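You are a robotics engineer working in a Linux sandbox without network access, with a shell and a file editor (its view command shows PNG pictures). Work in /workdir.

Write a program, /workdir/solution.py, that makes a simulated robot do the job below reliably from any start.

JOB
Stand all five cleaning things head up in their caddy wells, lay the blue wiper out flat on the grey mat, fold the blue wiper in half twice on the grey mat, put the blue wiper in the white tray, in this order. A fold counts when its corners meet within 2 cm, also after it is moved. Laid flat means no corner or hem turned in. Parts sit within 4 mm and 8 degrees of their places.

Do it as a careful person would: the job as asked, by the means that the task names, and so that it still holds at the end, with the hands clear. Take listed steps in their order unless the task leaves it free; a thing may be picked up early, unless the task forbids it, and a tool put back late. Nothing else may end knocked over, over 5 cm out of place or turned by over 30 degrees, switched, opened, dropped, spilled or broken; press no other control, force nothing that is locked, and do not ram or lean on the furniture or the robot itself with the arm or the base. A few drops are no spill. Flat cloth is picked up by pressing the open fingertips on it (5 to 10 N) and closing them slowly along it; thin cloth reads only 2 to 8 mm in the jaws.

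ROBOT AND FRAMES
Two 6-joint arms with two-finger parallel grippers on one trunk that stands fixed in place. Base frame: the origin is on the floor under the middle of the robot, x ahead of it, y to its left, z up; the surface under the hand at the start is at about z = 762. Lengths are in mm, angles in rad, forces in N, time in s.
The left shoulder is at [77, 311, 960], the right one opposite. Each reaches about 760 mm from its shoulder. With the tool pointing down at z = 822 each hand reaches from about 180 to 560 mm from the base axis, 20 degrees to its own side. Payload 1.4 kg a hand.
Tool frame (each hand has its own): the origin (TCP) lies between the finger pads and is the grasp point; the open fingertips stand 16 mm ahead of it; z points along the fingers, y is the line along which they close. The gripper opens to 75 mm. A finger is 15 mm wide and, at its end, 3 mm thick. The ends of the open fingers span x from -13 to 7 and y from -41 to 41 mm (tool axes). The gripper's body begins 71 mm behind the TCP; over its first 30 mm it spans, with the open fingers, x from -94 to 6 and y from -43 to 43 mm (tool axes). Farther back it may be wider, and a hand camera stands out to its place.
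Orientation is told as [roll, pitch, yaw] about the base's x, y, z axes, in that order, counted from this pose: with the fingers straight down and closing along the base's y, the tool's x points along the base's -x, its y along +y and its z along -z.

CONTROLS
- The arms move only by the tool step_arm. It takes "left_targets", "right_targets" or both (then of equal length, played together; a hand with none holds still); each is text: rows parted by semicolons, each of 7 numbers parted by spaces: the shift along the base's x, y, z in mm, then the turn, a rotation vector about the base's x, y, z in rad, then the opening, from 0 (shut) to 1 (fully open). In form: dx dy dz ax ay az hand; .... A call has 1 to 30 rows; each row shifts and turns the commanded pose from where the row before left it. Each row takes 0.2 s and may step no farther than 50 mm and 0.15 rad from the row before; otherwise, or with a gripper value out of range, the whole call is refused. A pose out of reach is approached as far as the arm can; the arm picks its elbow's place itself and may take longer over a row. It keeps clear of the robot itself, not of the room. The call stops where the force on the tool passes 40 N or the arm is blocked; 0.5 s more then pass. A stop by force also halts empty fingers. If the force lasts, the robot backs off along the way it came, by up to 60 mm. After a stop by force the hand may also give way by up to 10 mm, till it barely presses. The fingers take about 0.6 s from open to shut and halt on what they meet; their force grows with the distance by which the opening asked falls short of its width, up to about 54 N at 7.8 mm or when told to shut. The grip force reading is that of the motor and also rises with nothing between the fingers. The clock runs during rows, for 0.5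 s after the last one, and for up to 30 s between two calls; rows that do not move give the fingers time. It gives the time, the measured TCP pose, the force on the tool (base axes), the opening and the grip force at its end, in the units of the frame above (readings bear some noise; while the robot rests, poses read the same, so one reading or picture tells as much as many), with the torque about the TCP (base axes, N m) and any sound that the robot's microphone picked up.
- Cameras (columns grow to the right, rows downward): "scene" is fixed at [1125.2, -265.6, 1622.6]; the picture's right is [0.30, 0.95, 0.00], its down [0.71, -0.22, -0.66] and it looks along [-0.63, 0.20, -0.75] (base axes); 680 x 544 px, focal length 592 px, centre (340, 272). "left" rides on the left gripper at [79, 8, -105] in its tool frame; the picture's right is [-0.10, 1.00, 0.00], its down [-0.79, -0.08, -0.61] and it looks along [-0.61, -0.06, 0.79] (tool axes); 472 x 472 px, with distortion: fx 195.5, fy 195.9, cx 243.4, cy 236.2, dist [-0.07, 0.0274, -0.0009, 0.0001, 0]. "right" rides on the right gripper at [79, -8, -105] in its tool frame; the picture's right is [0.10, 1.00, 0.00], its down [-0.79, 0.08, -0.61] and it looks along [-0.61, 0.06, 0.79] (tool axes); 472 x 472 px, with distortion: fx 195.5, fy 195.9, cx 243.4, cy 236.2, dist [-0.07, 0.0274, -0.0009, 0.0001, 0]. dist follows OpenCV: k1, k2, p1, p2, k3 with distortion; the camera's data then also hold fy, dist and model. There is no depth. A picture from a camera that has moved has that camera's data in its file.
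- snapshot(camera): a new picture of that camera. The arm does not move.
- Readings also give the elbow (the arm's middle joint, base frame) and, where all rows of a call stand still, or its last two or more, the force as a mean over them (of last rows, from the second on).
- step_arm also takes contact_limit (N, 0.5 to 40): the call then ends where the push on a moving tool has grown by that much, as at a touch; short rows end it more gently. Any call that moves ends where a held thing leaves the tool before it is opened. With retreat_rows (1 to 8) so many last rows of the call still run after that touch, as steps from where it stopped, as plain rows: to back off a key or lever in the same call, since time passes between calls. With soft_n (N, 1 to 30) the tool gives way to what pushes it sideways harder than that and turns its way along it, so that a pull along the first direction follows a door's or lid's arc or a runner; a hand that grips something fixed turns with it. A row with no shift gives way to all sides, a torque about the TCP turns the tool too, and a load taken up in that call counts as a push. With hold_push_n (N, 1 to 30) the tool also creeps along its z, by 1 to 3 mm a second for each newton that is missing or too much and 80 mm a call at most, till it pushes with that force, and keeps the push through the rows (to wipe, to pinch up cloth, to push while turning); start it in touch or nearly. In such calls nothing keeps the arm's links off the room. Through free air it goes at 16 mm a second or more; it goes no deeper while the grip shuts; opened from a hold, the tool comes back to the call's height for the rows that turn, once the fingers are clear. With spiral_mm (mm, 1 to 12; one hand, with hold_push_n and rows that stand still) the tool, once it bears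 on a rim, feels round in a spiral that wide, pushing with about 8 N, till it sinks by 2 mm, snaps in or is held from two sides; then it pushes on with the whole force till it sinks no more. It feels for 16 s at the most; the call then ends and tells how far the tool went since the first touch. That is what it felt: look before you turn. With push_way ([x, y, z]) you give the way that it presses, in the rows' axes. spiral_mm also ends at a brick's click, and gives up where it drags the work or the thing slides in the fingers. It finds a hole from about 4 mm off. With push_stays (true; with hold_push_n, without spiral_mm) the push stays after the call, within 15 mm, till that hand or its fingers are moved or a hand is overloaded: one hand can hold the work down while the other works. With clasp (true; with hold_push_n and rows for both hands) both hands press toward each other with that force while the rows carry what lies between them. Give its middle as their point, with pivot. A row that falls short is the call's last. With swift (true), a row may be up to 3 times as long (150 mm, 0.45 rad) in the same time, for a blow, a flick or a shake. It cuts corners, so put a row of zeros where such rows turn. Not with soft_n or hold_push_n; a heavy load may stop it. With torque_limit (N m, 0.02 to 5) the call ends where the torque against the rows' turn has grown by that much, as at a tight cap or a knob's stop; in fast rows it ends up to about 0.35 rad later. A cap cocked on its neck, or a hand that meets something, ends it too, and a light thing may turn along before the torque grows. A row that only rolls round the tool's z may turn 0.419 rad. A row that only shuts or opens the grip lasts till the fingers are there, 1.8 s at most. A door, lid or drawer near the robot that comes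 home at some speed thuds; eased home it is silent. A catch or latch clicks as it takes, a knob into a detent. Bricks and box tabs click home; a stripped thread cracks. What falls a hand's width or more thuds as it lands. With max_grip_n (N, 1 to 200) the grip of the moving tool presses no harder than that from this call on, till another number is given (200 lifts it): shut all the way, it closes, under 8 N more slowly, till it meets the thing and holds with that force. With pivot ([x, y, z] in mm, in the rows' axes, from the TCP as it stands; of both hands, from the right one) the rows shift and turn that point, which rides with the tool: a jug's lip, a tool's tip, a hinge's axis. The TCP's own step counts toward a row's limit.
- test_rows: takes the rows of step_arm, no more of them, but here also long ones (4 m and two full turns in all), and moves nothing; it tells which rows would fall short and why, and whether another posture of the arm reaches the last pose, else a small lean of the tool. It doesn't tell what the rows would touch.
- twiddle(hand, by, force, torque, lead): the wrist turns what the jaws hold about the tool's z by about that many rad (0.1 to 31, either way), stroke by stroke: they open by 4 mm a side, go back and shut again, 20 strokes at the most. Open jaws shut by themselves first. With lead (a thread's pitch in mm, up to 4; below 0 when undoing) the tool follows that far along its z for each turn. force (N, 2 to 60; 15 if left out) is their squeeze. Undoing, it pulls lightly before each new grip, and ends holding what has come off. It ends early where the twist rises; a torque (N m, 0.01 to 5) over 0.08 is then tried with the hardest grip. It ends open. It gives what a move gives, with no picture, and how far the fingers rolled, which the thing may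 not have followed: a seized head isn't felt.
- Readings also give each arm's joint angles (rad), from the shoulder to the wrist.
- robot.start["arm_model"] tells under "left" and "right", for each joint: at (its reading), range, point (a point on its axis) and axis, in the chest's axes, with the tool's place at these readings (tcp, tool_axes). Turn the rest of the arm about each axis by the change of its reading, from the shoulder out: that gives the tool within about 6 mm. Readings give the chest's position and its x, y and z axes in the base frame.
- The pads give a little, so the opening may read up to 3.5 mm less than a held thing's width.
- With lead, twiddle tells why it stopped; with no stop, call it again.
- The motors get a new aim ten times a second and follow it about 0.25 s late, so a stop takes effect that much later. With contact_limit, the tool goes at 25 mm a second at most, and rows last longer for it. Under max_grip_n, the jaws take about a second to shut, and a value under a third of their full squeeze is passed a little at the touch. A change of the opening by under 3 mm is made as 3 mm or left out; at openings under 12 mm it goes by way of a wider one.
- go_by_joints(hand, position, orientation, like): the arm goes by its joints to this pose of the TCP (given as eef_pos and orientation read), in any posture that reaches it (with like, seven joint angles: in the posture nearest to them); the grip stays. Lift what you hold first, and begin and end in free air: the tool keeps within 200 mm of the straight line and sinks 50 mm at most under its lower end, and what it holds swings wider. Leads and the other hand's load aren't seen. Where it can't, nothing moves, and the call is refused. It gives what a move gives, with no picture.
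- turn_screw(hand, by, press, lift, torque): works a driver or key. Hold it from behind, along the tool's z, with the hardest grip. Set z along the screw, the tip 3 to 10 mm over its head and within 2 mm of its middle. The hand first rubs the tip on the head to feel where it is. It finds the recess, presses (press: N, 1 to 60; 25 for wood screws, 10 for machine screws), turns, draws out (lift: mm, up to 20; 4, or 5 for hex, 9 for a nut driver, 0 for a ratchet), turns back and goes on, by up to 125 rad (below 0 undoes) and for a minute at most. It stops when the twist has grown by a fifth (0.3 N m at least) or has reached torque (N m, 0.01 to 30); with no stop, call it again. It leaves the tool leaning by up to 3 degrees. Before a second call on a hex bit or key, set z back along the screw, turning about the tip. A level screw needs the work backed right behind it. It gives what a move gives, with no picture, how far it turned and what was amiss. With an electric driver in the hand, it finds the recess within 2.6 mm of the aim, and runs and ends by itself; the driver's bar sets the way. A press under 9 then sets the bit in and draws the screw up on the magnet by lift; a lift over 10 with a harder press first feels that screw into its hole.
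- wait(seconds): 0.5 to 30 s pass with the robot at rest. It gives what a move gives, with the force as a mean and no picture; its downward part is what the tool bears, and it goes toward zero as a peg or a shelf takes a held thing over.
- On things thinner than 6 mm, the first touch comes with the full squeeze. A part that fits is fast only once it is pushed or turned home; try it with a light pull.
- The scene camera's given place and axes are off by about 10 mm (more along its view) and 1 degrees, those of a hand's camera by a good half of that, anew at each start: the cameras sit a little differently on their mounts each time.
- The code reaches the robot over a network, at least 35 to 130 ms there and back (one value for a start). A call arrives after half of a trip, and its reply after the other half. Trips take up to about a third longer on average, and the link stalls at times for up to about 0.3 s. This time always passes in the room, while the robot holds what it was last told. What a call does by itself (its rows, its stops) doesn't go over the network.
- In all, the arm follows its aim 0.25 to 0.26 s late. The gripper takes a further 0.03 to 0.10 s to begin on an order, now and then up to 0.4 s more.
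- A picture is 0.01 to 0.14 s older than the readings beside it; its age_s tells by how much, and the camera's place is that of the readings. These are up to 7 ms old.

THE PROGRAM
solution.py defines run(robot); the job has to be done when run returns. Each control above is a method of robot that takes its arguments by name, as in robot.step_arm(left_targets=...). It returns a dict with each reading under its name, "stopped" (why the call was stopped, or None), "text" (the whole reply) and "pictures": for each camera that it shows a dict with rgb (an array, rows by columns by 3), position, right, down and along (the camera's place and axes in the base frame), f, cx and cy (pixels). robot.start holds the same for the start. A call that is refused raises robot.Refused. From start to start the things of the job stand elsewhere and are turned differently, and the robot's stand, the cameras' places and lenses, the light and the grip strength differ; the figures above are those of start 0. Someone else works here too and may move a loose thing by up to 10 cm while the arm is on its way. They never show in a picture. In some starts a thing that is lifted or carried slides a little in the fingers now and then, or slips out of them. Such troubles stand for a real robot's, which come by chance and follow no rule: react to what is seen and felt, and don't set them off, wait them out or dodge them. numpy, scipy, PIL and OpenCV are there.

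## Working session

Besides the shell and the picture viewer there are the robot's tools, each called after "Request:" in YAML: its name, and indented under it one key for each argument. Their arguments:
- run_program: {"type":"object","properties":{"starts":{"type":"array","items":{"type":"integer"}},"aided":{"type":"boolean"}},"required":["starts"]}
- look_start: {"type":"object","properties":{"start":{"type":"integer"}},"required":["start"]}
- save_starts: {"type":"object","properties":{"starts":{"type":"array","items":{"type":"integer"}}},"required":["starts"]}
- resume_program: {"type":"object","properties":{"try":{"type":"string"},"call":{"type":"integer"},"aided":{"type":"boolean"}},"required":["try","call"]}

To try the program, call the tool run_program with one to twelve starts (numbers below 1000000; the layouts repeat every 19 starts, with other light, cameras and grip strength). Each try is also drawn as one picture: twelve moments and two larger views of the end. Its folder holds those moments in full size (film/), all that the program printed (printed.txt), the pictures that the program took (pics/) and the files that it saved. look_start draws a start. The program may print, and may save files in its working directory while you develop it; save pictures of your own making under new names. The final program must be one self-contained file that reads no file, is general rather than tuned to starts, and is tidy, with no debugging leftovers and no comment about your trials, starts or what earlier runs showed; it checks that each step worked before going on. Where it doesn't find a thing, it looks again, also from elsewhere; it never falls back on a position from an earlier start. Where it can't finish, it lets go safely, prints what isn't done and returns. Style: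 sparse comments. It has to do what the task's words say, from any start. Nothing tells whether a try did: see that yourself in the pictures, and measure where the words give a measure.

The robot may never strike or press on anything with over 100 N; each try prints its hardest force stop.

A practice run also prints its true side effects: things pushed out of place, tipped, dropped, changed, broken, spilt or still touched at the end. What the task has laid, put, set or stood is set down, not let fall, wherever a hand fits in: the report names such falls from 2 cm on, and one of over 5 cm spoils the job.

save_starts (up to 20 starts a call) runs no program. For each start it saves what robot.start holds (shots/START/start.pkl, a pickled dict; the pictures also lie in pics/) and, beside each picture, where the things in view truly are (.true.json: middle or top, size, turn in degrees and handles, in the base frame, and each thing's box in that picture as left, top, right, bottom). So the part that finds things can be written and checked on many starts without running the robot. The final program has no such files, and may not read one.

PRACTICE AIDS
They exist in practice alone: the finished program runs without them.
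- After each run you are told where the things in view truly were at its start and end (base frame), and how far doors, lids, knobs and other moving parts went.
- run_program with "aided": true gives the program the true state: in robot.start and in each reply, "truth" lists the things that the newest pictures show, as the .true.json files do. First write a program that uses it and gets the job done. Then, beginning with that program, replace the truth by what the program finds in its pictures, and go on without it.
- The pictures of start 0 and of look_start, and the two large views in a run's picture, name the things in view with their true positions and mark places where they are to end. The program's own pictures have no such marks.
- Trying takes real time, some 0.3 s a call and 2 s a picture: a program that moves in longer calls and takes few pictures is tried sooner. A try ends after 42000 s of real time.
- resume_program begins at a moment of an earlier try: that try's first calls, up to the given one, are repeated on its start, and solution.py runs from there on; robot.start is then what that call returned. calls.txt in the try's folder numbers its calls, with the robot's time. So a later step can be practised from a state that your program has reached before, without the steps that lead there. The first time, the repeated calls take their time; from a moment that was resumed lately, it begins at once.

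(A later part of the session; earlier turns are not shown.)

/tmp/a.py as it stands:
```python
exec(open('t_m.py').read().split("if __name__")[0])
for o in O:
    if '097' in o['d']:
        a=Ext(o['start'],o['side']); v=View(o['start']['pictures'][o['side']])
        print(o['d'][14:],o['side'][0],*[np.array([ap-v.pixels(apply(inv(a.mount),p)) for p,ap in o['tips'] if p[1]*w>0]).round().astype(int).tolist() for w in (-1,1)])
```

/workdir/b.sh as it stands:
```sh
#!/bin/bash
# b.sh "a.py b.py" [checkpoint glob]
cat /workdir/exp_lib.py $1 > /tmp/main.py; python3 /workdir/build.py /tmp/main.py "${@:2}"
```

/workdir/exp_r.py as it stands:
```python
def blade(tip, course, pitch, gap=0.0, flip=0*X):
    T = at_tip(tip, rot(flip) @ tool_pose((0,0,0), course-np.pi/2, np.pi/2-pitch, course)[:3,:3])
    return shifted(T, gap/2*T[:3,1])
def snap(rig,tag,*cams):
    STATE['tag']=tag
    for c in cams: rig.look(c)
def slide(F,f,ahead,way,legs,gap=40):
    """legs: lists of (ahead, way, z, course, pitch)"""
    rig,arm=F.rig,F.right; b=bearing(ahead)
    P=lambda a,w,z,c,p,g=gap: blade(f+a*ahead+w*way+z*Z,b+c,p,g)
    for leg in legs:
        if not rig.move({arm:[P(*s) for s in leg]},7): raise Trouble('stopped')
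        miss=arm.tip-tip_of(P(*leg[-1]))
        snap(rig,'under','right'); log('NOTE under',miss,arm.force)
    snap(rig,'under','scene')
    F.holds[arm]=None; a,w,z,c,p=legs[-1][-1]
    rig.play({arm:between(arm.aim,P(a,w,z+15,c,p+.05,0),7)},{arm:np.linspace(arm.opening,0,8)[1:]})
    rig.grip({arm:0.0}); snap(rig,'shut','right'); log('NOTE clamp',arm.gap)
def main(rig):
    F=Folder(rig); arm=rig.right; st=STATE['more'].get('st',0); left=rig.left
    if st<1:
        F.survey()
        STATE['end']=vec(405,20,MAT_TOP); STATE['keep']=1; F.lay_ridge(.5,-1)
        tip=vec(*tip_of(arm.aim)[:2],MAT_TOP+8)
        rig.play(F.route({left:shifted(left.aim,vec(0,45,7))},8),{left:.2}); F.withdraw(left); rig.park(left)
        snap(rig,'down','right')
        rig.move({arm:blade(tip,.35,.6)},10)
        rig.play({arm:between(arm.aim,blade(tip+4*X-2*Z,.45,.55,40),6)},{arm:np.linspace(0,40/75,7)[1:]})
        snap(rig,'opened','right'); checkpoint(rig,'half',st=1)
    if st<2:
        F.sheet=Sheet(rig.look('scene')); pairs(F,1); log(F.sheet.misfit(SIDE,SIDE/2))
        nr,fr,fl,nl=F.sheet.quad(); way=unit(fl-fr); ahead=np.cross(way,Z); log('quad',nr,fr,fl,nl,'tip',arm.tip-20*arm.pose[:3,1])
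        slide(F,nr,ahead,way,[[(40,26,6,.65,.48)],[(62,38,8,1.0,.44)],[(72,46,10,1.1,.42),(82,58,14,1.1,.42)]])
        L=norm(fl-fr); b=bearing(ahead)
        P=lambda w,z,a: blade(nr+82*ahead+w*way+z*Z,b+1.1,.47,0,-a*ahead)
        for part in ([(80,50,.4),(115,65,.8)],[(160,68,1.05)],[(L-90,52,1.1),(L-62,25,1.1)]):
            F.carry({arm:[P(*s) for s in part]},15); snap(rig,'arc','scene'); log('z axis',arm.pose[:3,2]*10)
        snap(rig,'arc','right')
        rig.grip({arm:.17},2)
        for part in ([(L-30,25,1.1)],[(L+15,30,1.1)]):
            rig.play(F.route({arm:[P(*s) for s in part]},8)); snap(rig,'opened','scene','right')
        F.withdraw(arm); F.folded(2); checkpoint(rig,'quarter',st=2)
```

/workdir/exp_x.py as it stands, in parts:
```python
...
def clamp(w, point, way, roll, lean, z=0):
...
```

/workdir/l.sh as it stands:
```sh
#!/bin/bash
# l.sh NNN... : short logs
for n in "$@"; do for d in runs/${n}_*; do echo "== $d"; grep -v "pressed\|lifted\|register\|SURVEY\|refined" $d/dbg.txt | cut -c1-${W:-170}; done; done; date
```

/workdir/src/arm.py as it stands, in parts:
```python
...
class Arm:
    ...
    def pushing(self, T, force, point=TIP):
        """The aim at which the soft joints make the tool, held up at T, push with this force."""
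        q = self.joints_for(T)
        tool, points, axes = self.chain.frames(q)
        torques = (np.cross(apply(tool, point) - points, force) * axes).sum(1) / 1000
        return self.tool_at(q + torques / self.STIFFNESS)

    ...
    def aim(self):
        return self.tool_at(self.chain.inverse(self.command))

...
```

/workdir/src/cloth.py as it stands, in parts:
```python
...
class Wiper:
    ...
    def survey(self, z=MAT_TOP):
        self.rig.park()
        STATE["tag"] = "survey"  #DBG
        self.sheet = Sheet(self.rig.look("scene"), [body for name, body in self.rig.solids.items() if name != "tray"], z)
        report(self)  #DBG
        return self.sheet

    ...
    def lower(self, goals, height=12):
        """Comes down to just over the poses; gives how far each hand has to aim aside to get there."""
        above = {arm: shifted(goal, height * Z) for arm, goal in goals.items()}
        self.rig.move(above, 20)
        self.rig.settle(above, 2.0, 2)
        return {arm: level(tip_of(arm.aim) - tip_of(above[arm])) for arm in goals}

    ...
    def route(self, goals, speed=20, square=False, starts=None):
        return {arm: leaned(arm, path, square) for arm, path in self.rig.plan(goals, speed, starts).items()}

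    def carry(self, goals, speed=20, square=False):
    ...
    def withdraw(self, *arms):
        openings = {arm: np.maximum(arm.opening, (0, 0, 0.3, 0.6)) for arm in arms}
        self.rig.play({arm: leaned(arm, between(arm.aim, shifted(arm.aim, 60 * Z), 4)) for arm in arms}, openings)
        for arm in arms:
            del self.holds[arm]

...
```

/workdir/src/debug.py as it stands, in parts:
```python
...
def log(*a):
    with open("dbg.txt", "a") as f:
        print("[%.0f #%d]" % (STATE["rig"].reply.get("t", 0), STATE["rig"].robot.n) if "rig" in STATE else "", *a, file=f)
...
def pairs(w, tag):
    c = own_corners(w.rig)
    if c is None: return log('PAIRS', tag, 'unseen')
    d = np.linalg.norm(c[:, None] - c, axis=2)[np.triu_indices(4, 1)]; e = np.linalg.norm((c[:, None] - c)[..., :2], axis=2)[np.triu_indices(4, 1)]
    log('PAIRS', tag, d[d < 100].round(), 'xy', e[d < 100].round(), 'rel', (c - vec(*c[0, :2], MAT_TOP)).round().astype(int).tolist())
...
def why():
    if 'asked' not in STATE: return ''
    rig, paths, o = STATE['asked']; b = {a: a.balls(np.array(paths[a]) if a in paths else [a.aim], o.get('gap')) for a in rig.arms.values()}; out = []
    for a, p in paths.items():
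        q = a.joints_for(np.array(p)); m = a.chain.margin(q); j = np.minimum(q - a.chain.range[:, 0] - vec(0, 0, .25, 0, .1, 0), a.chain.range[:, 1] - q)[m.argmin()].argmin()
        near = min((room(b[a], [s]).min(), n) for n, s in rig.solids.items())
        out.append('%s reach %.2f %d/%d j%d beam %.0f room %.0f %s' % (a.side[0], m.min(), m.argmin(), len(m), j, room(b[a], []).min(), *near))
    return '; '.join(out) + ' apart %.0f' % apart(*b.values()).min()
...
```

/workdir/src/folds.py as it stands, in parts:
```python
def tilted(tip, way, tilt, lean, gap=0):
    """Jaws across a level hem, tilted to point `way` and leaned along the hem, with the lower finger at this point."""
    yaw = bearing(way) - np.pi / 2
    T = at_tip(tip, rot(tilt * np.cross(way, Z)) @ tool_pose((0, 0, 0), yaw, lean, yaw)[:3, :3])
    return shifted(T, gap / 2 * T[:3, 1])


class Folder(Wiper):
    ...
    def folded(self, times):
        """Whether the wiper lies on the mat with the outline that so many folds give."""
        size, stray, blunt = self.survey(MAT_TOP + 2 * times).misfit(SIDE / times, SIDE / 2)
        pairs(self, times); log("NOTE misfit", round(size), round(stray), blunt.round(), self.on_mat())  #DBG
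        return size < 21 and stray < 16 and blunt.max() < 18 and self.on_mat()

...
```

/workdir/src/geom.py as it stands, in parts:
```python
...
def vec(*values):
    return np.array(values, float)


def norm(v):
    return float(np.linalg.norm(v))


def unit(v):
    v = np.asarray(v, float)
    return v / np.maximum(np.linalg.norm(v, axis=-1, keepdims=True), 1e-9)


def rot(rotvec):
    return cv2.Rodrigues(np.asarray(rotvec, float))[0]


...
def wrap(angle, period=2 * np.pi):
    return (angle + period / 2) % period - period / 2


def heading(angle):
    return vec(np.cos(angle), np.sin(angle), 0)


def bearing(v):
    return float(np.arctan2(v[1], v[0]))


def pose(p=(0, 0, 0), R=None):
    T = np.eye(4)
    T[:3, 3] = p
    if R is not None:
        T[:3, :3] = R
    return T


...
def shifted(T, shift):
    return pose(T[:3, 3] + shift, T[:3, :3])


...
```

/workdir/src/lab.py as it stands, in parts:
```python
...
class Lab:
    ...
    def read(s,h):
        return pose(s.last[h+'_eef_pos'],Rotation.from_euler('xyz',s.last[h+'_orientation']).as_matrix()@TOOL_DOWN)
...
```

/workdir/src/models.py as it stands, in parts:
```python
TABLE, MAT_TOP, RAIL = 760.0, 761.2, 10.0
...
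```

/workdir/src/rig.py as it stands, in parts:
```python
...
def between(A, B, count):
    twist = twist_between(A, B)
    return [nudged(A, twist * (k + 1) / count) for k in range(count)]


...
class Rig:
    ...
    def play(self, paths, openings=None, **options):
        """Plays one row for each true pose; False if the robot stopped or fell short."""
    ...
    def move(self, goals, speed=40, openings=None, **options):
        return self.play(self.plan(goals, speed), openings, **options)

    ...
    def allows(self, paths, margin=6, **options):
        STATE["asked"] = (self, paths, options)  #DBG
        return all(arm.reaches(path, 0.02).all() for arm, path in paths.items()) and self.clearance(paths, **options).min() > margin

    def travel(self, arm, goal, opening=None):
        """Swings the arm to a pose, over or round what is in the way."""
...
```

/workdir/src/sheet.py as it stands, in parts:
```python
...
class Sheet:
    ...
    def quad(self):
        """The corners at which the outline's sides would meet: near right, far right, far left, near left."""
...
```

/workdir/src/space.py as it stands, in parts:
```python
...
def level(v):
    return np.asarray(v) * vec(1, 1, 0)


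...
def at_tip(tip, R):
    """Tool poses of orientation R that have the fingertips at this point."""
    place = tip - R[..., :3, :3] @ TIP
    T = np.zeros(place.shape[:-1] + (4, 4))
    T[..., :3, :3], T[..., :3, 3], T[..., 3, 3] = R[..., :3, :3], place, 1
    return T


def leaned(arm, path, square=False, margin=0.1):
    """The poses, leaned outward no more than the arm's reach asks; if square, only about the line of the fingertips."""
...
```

Request:
resume_program:
  try: "057_start8"
  call: 147
  aided: true

```text
start 8: the program ran to its end; ended at 322 s after 58 calls; force stops 0; side effects: none; picture: runs/102_start8/film.png
truly, at the start (base frame, mm): cleaning caddy middle [611.0, 398.0, 778.0], turned -58.0 degrees; alcohol dispenser middle [416.0, 303.0, 806.0], turned -81.0 degrees; swab tube middle [417.0, 563.0, 803.0], turned -175.0 degrees; flux pen middle [265.0, 374.0, 767.0], turned 3.0 degrees; board brush middle [339.0, 380.0, 776.0], turned 4.0 degrees; cleaning gel bottle middle [345.0, 492.0, 804.0], turned 33.0 degrees; blue wiper middle [346.0, -326.0, 778.0], its own corners [[289.0, -260.0, 761.0], [323.0, -385.0, 763.0], [345.0, -394.0, 788.0], [391.0, -211.0, 761.0]], 28% lying open; grey mat top [455.0, 50.0, 762.0], turned -90.0 degrees; wiper tray top [631.0, -288.0, 764.0], turned -89.0 degrees
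truly, at the end (base frame, mm): cleaning caddy middle [611.0, 398.0, 778.0], turned -58.0 degrees; alcohol dispenser middle [416.0, 303.0, 806.0], turned -81.0 degrees; swab tube middle [417.0, 563.0, 803.0], turned -175.0 degrees; flux pen middle [265.0, 374.0, 767.0], turned 3.0 degrees; board brush middle [339.0, 380.0, 776.0], turned 4.0 degrees; cleaning gel bottle middle [345.0, 492.0, 804.0], turned 33.0 degrees; blue wiper middle [472.0, 113.0, 767.0], its own corners [[531.0, 94.0, 768.0], [534.0, 151.0, 763.0], [535.0, 154.0, 764.0], [550.0, 216.0, 763.0]], 29% lying open; grey mat top [455.0, 50.0, 762.0], turned -90.0 degrees; wiper tray top [636.0, -288.0, 764.0], turned -90.0 degrees
```

```bash
cd /workdir && ./l.sh 102; W=380 python3 cv.py 6 240 102_8:160-230
```

```text
== runs/102_start8
[264 #166] span 267 [ 1.  -3.4  0.3] [1.1 2.8 0.9]
[285 #178] PAIRS 1 [5. 3.] xy [5. 3.] rel [[0, 0, 2], [-1, 296, 2], [2, 297, 3], [5, 2, 3]]
[285 #178] (5.171377825095362, 28.524282533453082, array([25.3,  4.2,  2.6,  2.3]))
[285 #178] quad [ 388.9 -138.   761.2] [ 541.  -138.   761.2] [535.9 158.8 761.2] [392.4 156.  761.2] tip [ 408.8 -115.2  766. ]
[288 #180] NOTE under [-2.2  0.1 -0.4] [0.6 0.3 1.2]
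[292 #182] NOTE under [-0.9  1.1 -1.3] [-2.   0.6  1.7]
[294 #184] NOTE under [-2.6 -0.9  0.7] [-1.4 -0.1  1. ]
[297 #188] NOTE clamp 2.3
[302 #190] z axis [ 4.   2.4 -8.8]
[304 #192] z axis [ 4.1  0.2 -9.1]
[306 #194] z axis [ 4.1 -0.2 -9.1]
[322 #205] PAIRS 2 [57. 60.  3. 67. 64.] xy [57. 60.  3. 67. 64.] rel [[0, 0, 7], [4, 57, 2], [5, 60, 3], [20, 122, 2]]
[322 #205] NOTE misfit 27 27 [ 5.  4.  6. 31.] True
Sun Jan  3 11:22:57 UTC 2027
```

View /workdir/v/a.png

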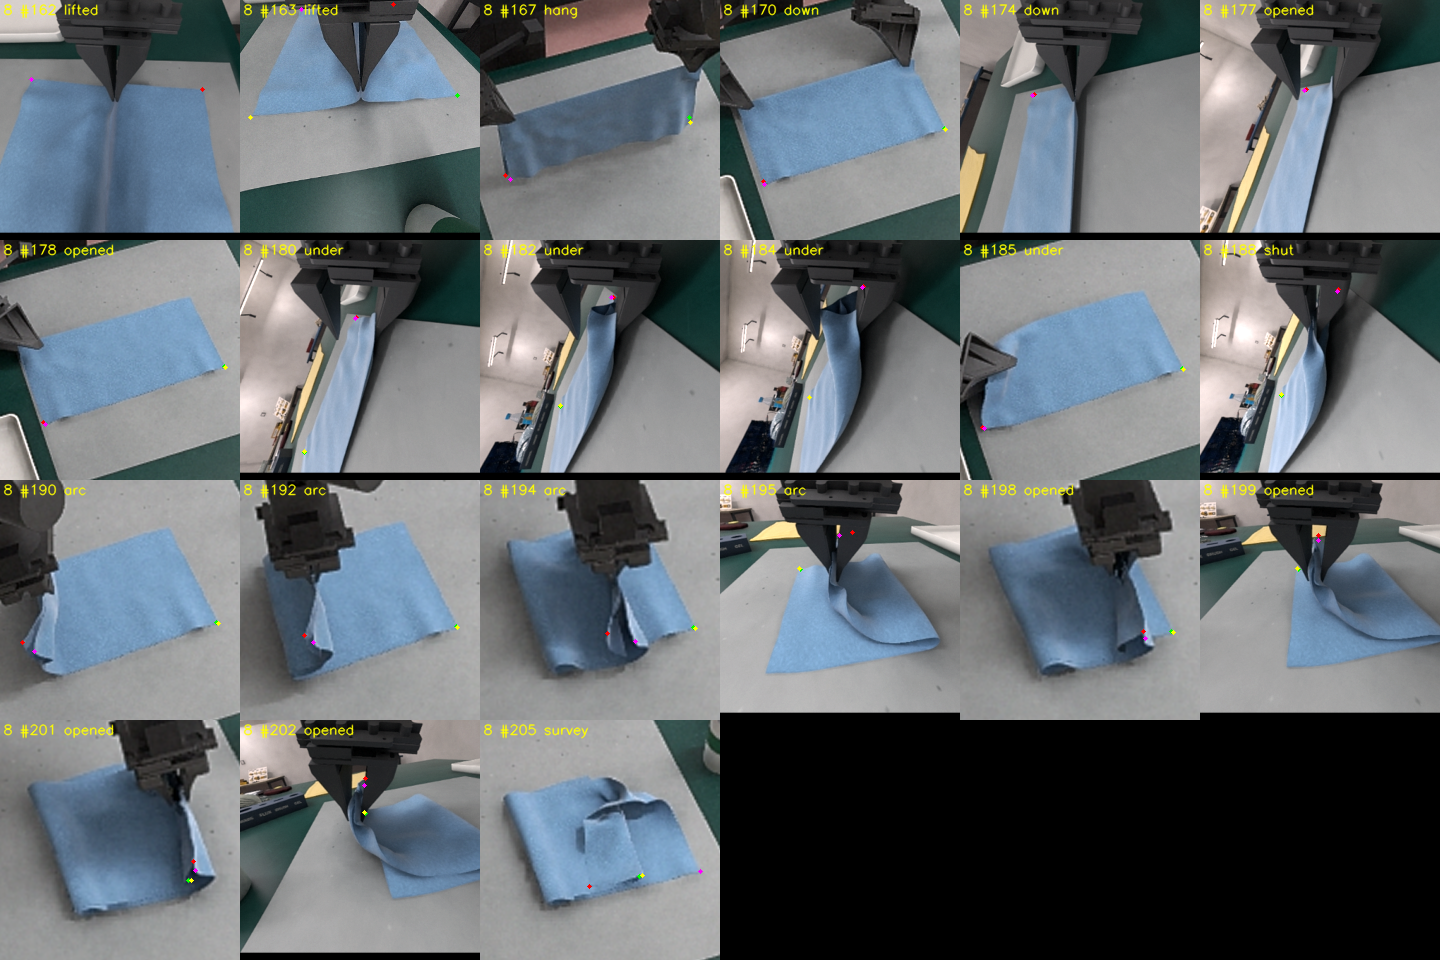

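```bash
cd /workdir
python3 - <<'E'
s=open('exp_r.py').read()
a=s.index("        slide(F,nr"); b=s.index("        F.withdraw(arm); F.folded(2)")
s=s[:a]+'''        slide(F,nr,ahead,way,[[(20,20,4,.8,.52),(21,18,3,1.15,.44)],[(55,18,3,1.15,.44)],[(85,18,3,1.15,.44)],[(88,25,4,1.15,.44)]],66)
        L=norm(fl-fr); b=bearing(ahead)
        P=lambda w,z,a: blade(nr+88*ahead+w*way+z*Z,b+1.15,.47,0,-a*ahead)
        for part in ([(42,42,.6),(75,58,1.2)],[(120,62,1.55),(170,62,1.55)],[(L-70,50,1.3),(L-32,22,1.1)]):
            F.carry({arm:[P(*s) for s in part]},15); snap(rig,'arc','scene','right'); log('z axis',arm.pose[:3,2]*10)
        rig.play({arm: leaned(arm, between(arm.aim, shifted(arm.aim, 30 * way + 12 * Z), 5))}, {arm: np.linspace(0.15, 0.7, 5)})
        snap(rig,'opened','scene','right')
'''+s[b:]
s=s.replace("[P(*s) for s in leg]},7)","[P(*s) for s in leg]},7,{arm:gap/75})")
s=s.replace("    for leg in legs:\n","    rig.play({arm:between(arm.aim,shifted(arm.aim,(gap/2-arm.opening*37.5)*arm.aim[:3,1]),4)},{arm:np.linspace(arm.opening,gap/75,5)[1:]})\n    for leg in legs:\n")
open('exp_r.py','w').write(s)
E
./b.sh exp_r.py runs/102_start8/cp_*half.pkl
```

```text
resume from ['runs/102_start8/cp_0177_half.pkl']
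```

Request:
resume_program:
  try: "102_start8"
  call: 177
  aided: true

```text
start 8: the program ran to its end; ended at 323 s after 30 calls; force stops 0; side effects: none; picture: runs/103_start8/film.png
truly, at the start (base frame, mm): cleaning caddy middle [611.0, 398.0, 778.0], turned -58.0 degrees; alcohol dispenser middle [416.0, 303.0, 806.0], turned -81.0 degrees; swab tube middle [417.0, 563.0, 803.0], turned -175.0 degrees; flux pen middle [265.0, 374.0, 767.0], turned 3.0 degrees; board brush middle [339.0, 380.0, 776.0], turned 4.0 degrees; cleaning gel bottle middle [345.0, 492.0, 804.0], turned 33.0 degrees; blue wiper middle [346.0, -326.0, 778.0], its own corners [[289.0, -260.0, 761.0], [323.0, -385.0, 763.0], [345.0, -394.0, 788.0], [391.0, -211.0, 761.0]], 28% lying open; grey mat top [455.0, 50.0, 762.0], turned -90.0 degrees; wiper tray top [631.0, -288.0, 764.0], turned -89.0 degrees
truly, at the end (base frame, mm): cleaning caddy middle [611.0, 398.0, 778.0], turned -58.0 degrees; alcohol dispenser middle [416.0, 303.0, 806.0], turned -81.0 degrees; swab tube middle [417.0, 563.0, 803.0], turned -175.0 degrees; flux pen middle [265.0, 374.0, 767.0], turned 3.0 degrees; board brush middle [339.0, 380.0, 776.0], turned 4.0 degrees; cleaning gel bottle middle [345.0, 492.0, 804.0], turned 33.0 degrees; blue wiper middle [467.0, 81.0, 765.0], its own corners [[537.0, 150.0, 767.0], [534.0, 151.0, 763.0], [536.0, 152.0, 764.0], [536.0, 153.0, 764.0]], 25% lying open; grey mat top [455.0, 50.0, 762.0], turned -90.0 degrees; wiper tray top [649.0, -289.0, 764.0], turned -92.0 degrees
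```

```bash
cd /workdir && ./l.sh 103; W=380 python3 cv.py 5 280 103_8:179-230
```

```text
== runs/103_start8
[285 #178] PAIRS 1 [5. 3.] xy [5. 3.] rel [[0, 0, 2], [-1, 296, 2], [2, 297, 3], [5, 2, 3]]
[285 #178] (4.650084799806876, 28.10165187205029, array([24.8,  4.4,  2.5,  2.1]))
[285 #178] quad [ 389.3 -137.4  761.2] [ 541.  -138.3  761.2] [536.1 158.4 761.2] [393.  157.  761.2] tip [ 409.1 -115.4  766. ]
[295 #182] NOTE under [-0.6 -0.   1.7] [-1.5 -0.1  0.9]
[297 #184] NOTE under [-3.1  1.7  1.9] [-1.  -1.3  0.9]
[298 #186] NOTE under [-4.6  2.4  1.7] [-1.2 -0.1  1.7]
[300 #188] NOTE under [-2.2 -1.1  1.5] [-3.5 -0.8  2.1]
[302 #192] NOTE clamp 2.1
[308 #195] z axis [ 3.7 -1.1 -9.2]
[312 #198] z axis [ 5.  -3.2 -8. ]
[315 #201] z axis [ 4.3  0.3 -9. ]
[323 #207] PAIRS 2 [5. 4. 4. 2. 3. 1.] xy [3. 2. 3. 2. 3. 1.] rel [[0, 0, 6], [-3, 1, 2], [-1, 2, 3], [-1, 3, 3]]
[323 #207] NOTE misfit 6 4 [3. 4. 3. 5.] True
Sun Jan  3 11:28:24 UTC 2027
```

View /workdir/v/a.png

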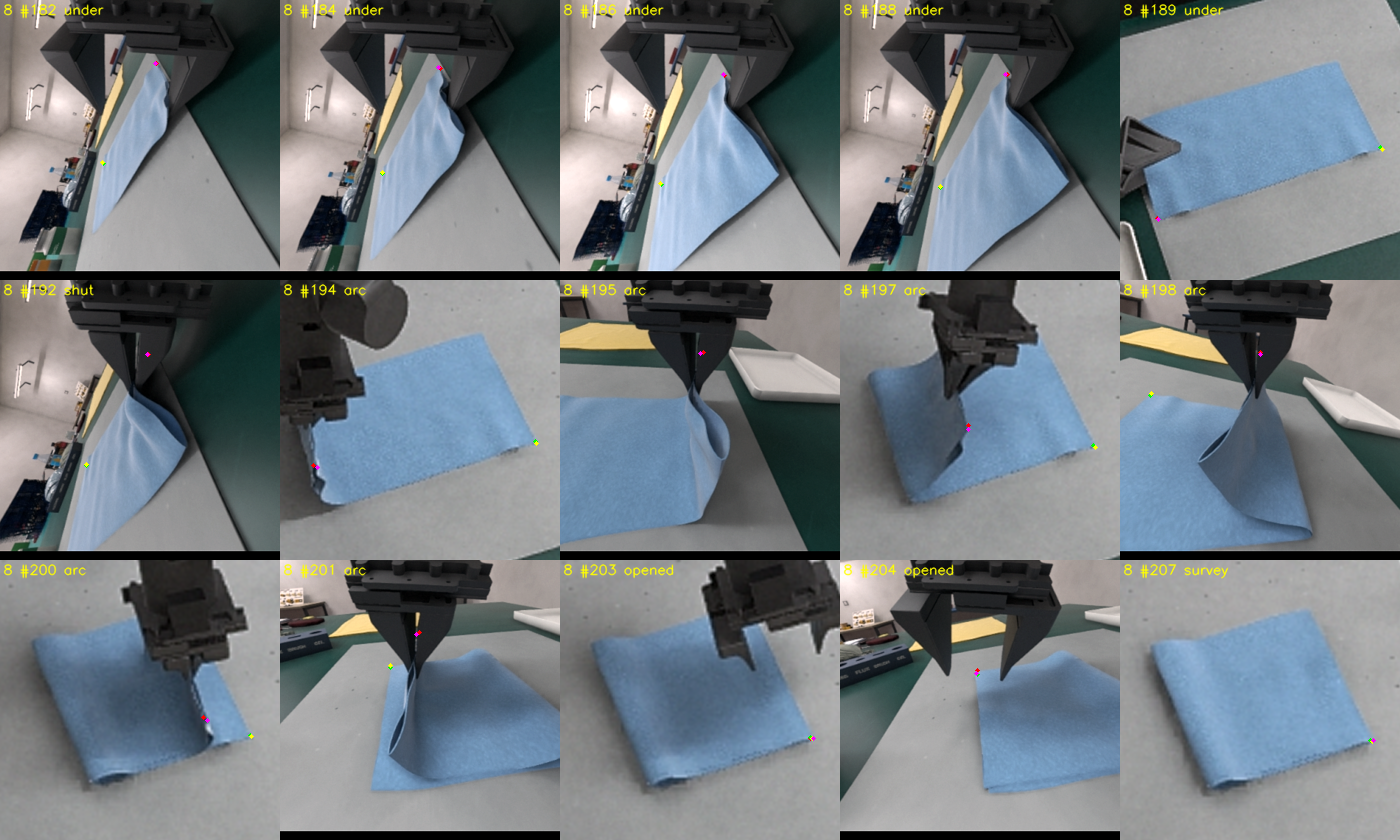

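```bash
cd /workdir
cat >> exp_r.py <<'E'
    if st<3:
        F.survey(MAT_TOP+4); tray=rig.solids['tray'].pose
        nr,fr,fl,nl=F.sheet.quad(); way=unit(fl-fr); ahead=np.cross(way,Z); log('quad',nr,fr,fl,nl)
        slide(F,fr,ahead,way,[[(-28,-20,2,1.57,.4)],[(-28,-10,2,1.57,.4),(-28,20,2,1.57,.38)],[(-28,50,2,1.57,.35)],[(-28,76,2,1.57,.35)]],56,True)
        def P(tip,c,p,roll):
            T=blade(tip,c,p); return at_tip(tip,rot(-roll*T[:3,2])@T[:3,:3])
        t=level(arm.tip)+MAT_TOP*Z; c0=bearing(way); c=wrap(4*bearing(tray[:3,0]))/4; floor=vec(*tray[:2,3],TABLE+4)+5*heading(c); side=np.cross(Z,heading(c))
        for part in ([P(t+70*Z-15*ahead,c0,.25,.6)],[P(t+150*Z-60*ahead,c0,.15,1.0)],[P(floor+170*side+150*Z,c+.2,.15,1.0)],[P(floor+110*side+118*Z,c,.15,.9),P(floor+50*side+100*Z,c,.18,.8)],[P(floor-10*side+65*Z,c,.25,.6),P(floor-46*side+32*Z,c,.3,.4)]):
            log(rig.allows({arm:part}),why())
            rig.move({arm:part},18); snap(rig,'arc','scene','right')
        rig.play({arm:between(arm.aim,shifted(arm.aim,-35*side+14*Z-15*heading(c)),6)},{arm:.3}); snap(rig,'opened','scene','right')
        F.withdraw(arm); F.survey(TABLE+8); pairs(F,'tray')
E
python3 - <<'E'
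s=open('exp_r.py').read()
s=s.replace("legs,gap=40):","legs,gap=40,enter=False):")
s=s.replace("    rig.play({arm:between(arm.aim,shifted(arm.aim,(gap/2","    lag=0*Z\n    if enter: rig.travel(arm,shifted(P(*legs[0][0]),50*Z),gap/75); lag=F.lower({arm:P(*legs[0][0])})[arm]\n    else: rig.play({arm:between(arm.aim,shifted(arm.aim,(gap/2")
s=s.replace("[P(*s) for s in leg]},7,","[shifted(arm.pushing(P(*s),-1.2*Z),lag) for s in leg]},7,")
open('exp_r.py','w').write(s)
E
./b.sh exp_r.py runs/103_start8/cp_*quarter.pkl
```

```text
resume from ['runs/103_start8/cp_0207_quarter.pkl']
```

Request:
resume_program:
  try: "103_start8"
  call: 207
  aided: true

```text
start 8: the program ran to its end; ended at 362 s after 37 calls; force stops 0; side effects: none; picture: runs/104_start8/film.png
truly, at the start (base frame, mm): cleaning caddy middle [611.0, 398.0, 778.0], turned -58.0 degrees; alcohol dispenser middle [416.0, 303.0, 806.0], turned -81.0 degrees; swab tube middle [417.0, 563.0, 803.0], turned -175.0 degrees; flux pen middle [265.0, 374.0, 767.0], turned 3.0 degrees; board brush middle [339.0, 380.0, 776.0], turned 4.0 degrees; cleaning gel bottle middle [345.0, 492.0, 804.0], turned 33.0 degrees; blue wiper middle [346.0, -326.0, 778.0], its own corners [[289.0, -260.0, 761.0], [323.0, -385.0, 763.0], [345.0, -394.0, 788.0], [391.0, -211.0, 761.0]], 28% lying open; grey mat top [455.0, 50.0, 762.0], turned -90.0 degrees; wiper tray top [631.0, -288.0, 764.0], turned -89.0 degrees
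truly, at the end (base frame, mm): cleaning caddy middle [611.0, 398.0, 778.0], turned -58.0 degrees; alcohol dispenser middle [416.0, 303.0, 806.0], turned -81.0 degrees; swab tube middle [417.0, 563.0, 803.0], turned -175.0 degrees; flux pen middle [265.0, 374.0, 767.0], turned 3.0 degrees; board brush middle [339.0, 380.0, 776.0], turned 4.0 degrees; cleaning gel bottle middle [345.0, 492.0, 804.0], turned 33.0 degrees; blue wiper middle [628.0, -272.0, 768.0], its own corners [[714.0, -322.0, 768.0], [622.0, -271.0, 765.0], [709.0, -331.0, 765.0], [713.0, -323.0, 766.0]], 26% lying open; grey mat top [455.0, 50.0, 762.0], turned -90.0 degrees; wiper tray top [649.0, -289.0, 764.0], turned -92.0 degrees
```

```bash
cd /workdir && ./l.sh 104; W=420 python3 cv.py 5 280 104_8:209-260
```

```text
== runs/104_start8
[323 #208] quad [392.3  14.  761.2] [540.1  16.1 761.2] [539.7 157.3 761.2] [394.8 160.6 761.2]
[331 #213] NOTE under [ 0.9 -0.8  2. ] [-4.2 -2.6  3.6]
[333 #215] NOTE under [ 4.1 -3.5  2.3] [-0.6 -0.8  1.4]
[334 #217] NOTE under [ 6.7 -5.9  2.1] [-0.8 -3.   2.9]
[336 #219] NOTE under [ 6.1 -5.5  1.8] [-1.1 -1.2  1.2]
[339 #223] NOTE clamp 6.2
[339 #223] True r reach 0.30 0/1 j4 beam 221 room 103 tray apart 430
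[342 #226] True r reach 0.30 0/1 j4 beam 199 room 140 alcohol dispenser apart 379
[344 #229] True r reach 0.61 0/1 j3 beam 256 room 120 tray apart 495
[350 #232] True r reach 0.42 1/2 j3 beam 232 room 33 tray apart 503
[353 #235] False r reach 0.44 0/2 j3 beam 229 room 2 tray apart 503
[362 #244] PAIRS tray [11.  2.  9.] xy [10.  1.  9.] rel [[0, 0, 7], [-91, 52, 4], [-5, -9, 4], [-1, -1, 5]]
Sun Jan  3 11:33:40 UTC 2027
```

View /workdir/v/a.png

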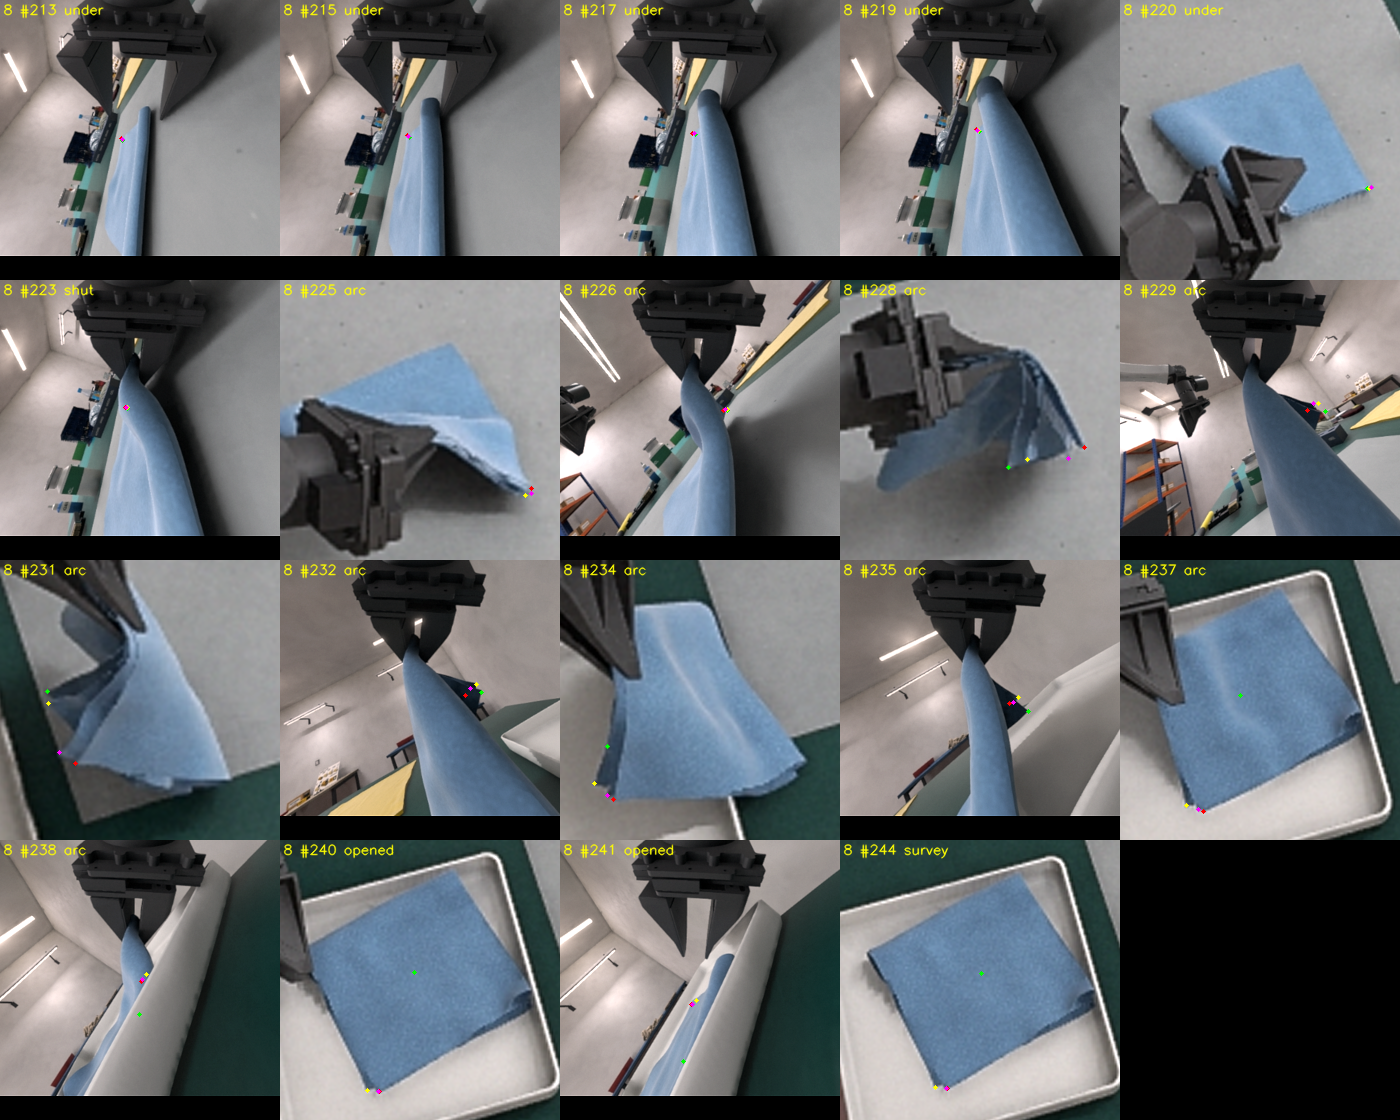

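```bash
cd /workdir
python3 - <<'E'
s=open('exp_r.py').read()
a=s.index("        slide(F,fr"); b=s.index("        F.withdraw(arm); F.survey(TABLE")
s=s[:a]+'''        slide(F,nr,ahead,way,[[(45,-18,2,1.25,.4)],[(48,-10,2,1.25,.4),(56,20,2,1.2,.38)],[(64,44,2,.9,.38)]],56,True)
        P=lambda tip,c,tilt: tilted(tip,heading(c),tilt,.62)
        t=level(arm.tip)+MAT_TOP*Z; c0=bearing(way); c=wrap(4*bearing(tray[:3,0]))/4; floor=vec(*tray[:2,3],TABLE+4)-10*heading(c); c+=np.pi/2; side=heading(c)
        gate=floor+185*side; c1=bearing(t-gate)
        for part in ([P(t+35*Z-15*way,c0,1.0),P(t*.7+gate*.3+35*Z,(c0+c1)/2,1.0)],[P(gate+40*Z,c+.15,1.0)],[P(floor+150*side+42*Z,c,1.0),P(floor+90*side+42*Z,c,1.0)],[P(floor+30*side+38*Z,c,1.05)],[P(floor-33*side+22*Z,c,1.05)]):
            log(rig.allows({arm:part}),why())
            rig.play(F.route({arm:part},16)); snap(rig,'arc','scene','right')
        rig.play({arm:leaned(arm,between(arm.aim,shifted(arm.aim,-52*side+20*Z+20*np.cross(Z,side)),8))},{arm:.35}); snap(rig,'opened','scene','right')
'''+s[b:]
open('exp_r.py','w').write(s)
E
./b.sh exp_r.py runs/103_start8/cp_*quarter.pkl
```

```text
resume from ['runs/103_start8/cp_0207_quarter.pkl']
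```

Request:
resume_program:
  try: "103_start8"
  call: 207
  aided: true

```text
start 8: the program ran to its end; ended at 359 s after 35 calls; force stops 0; side effects: none; picture: runs/105_start8/film.png
truly, at the start (base frame, mm): cleaning caddy middle [611.0, 398.0, 778.0], turned -58.0 degrees; alcohol dispenser middle [416.0, 303.0, 806.0], turned -81.0 degrees; swab tube middle [417.0, 563.0, 803.0], turned -175.0 degrees; flux pen middle [265.0, 374.0, 767.0], turned 3.0 degrees; board brush middle [339.0, 380.0, 776.0], turned 4.0 degrees; cleaning gel bottle middle [345.0, 492.0, 804.0], turned 33.0 degrees; blue wiper middle [346.0, -326.0, 778.0], its own corners [[289.0, -260.0, 761.0], [323.0, -385.0, 763.0], [345.0, -394.0, 788.0], [391.0, -211.0, 761.0]], 28% lying open; grey mat top [455.0, 50.0, 762.0], turned -90.0 degrees; wiper tray top [631.0, -288.0, 764.0], turned -89.0 degrees
truly, at the end (base frame, mm): cleaning caddy middle [611.0, 398.0, 778.0], turned -58.0 degrees; alcohol dispenser middle [416.0, 303.0, 806.0], turned -81.0 degrees; swab tube middle [417.0, 563.0, 803.0], turned -175.0 degrees; flux pen middle [265.0, 374.0, 767.0], turned 3.0 degrees; board brush middle [339.0, 380.0, 776.0], turned 4.0 degrees; cleaning gel bottle middle [345.0, 492.0, 804.0], turned 33.0 degrees; blue wiper middle [626.0, -251.0, 768.0], its own corners [[695.0, -187.0, 785.0], [691.0, -186.0, 781.0], [693.0, -186.0, 782.0], [694.0, -185.0, 785.0]], 25% lying open; grey mat top [455.0, 50.0, 762.0], turned -90.0 degrees; wiper tray top [648.0, -290.0, 764.0], turned -92.0 degrees
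```

```bash
cd /workdir && ./l.sh 105; W=420 python3 cv.py 5 280 105_8:209-260
```

```text
== runs/105_start8
[323 #208] quad [392.6  14.  761.2] [540.   15.9 761.2] [540.  157.3 761.2] [394.5 160.6 761.2]
[331 #213] NOTE under [ 0.  -0.4  1.9] [-3.9 -4.3  5.3]
[333 #215] NOTE under [ 4.8 -5.2  1.9] [-0.4 -3.5  4.4]
[336 #217] NOTE under [ 7.7 -4.2  2. ] [ 0.  -2.5  2.9]
[340 #221] NOTE clamp 2.3
[340 #221] True r reach 0.56 1/2 j4 beam 103 room 65 tray apart 358
[344 #224] True r reach 0.58 0/1 j4 beam 267 room 25 tray apart 503
[346 #227] True r reach 0.57 1/2 j4 beam 258 room 16 tray apart 503
[348 #230] True r reach 0.44 0/1 j4 beam 260 room 19 tray apart 503
[350 #233] True r reach 0.36 0/1 j4 beam 261 room 7 tray apart 503
[359 #242] PAIRS tray [6. 4. 2. 2. 5. 3.] xy [4. 2. 2. 2. 3. 1.] rel [[0, 0, 24], [-4, 1, 20], [-2, 1, 21], [-1, 2, 24]]
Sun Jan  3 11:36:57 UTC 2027
```

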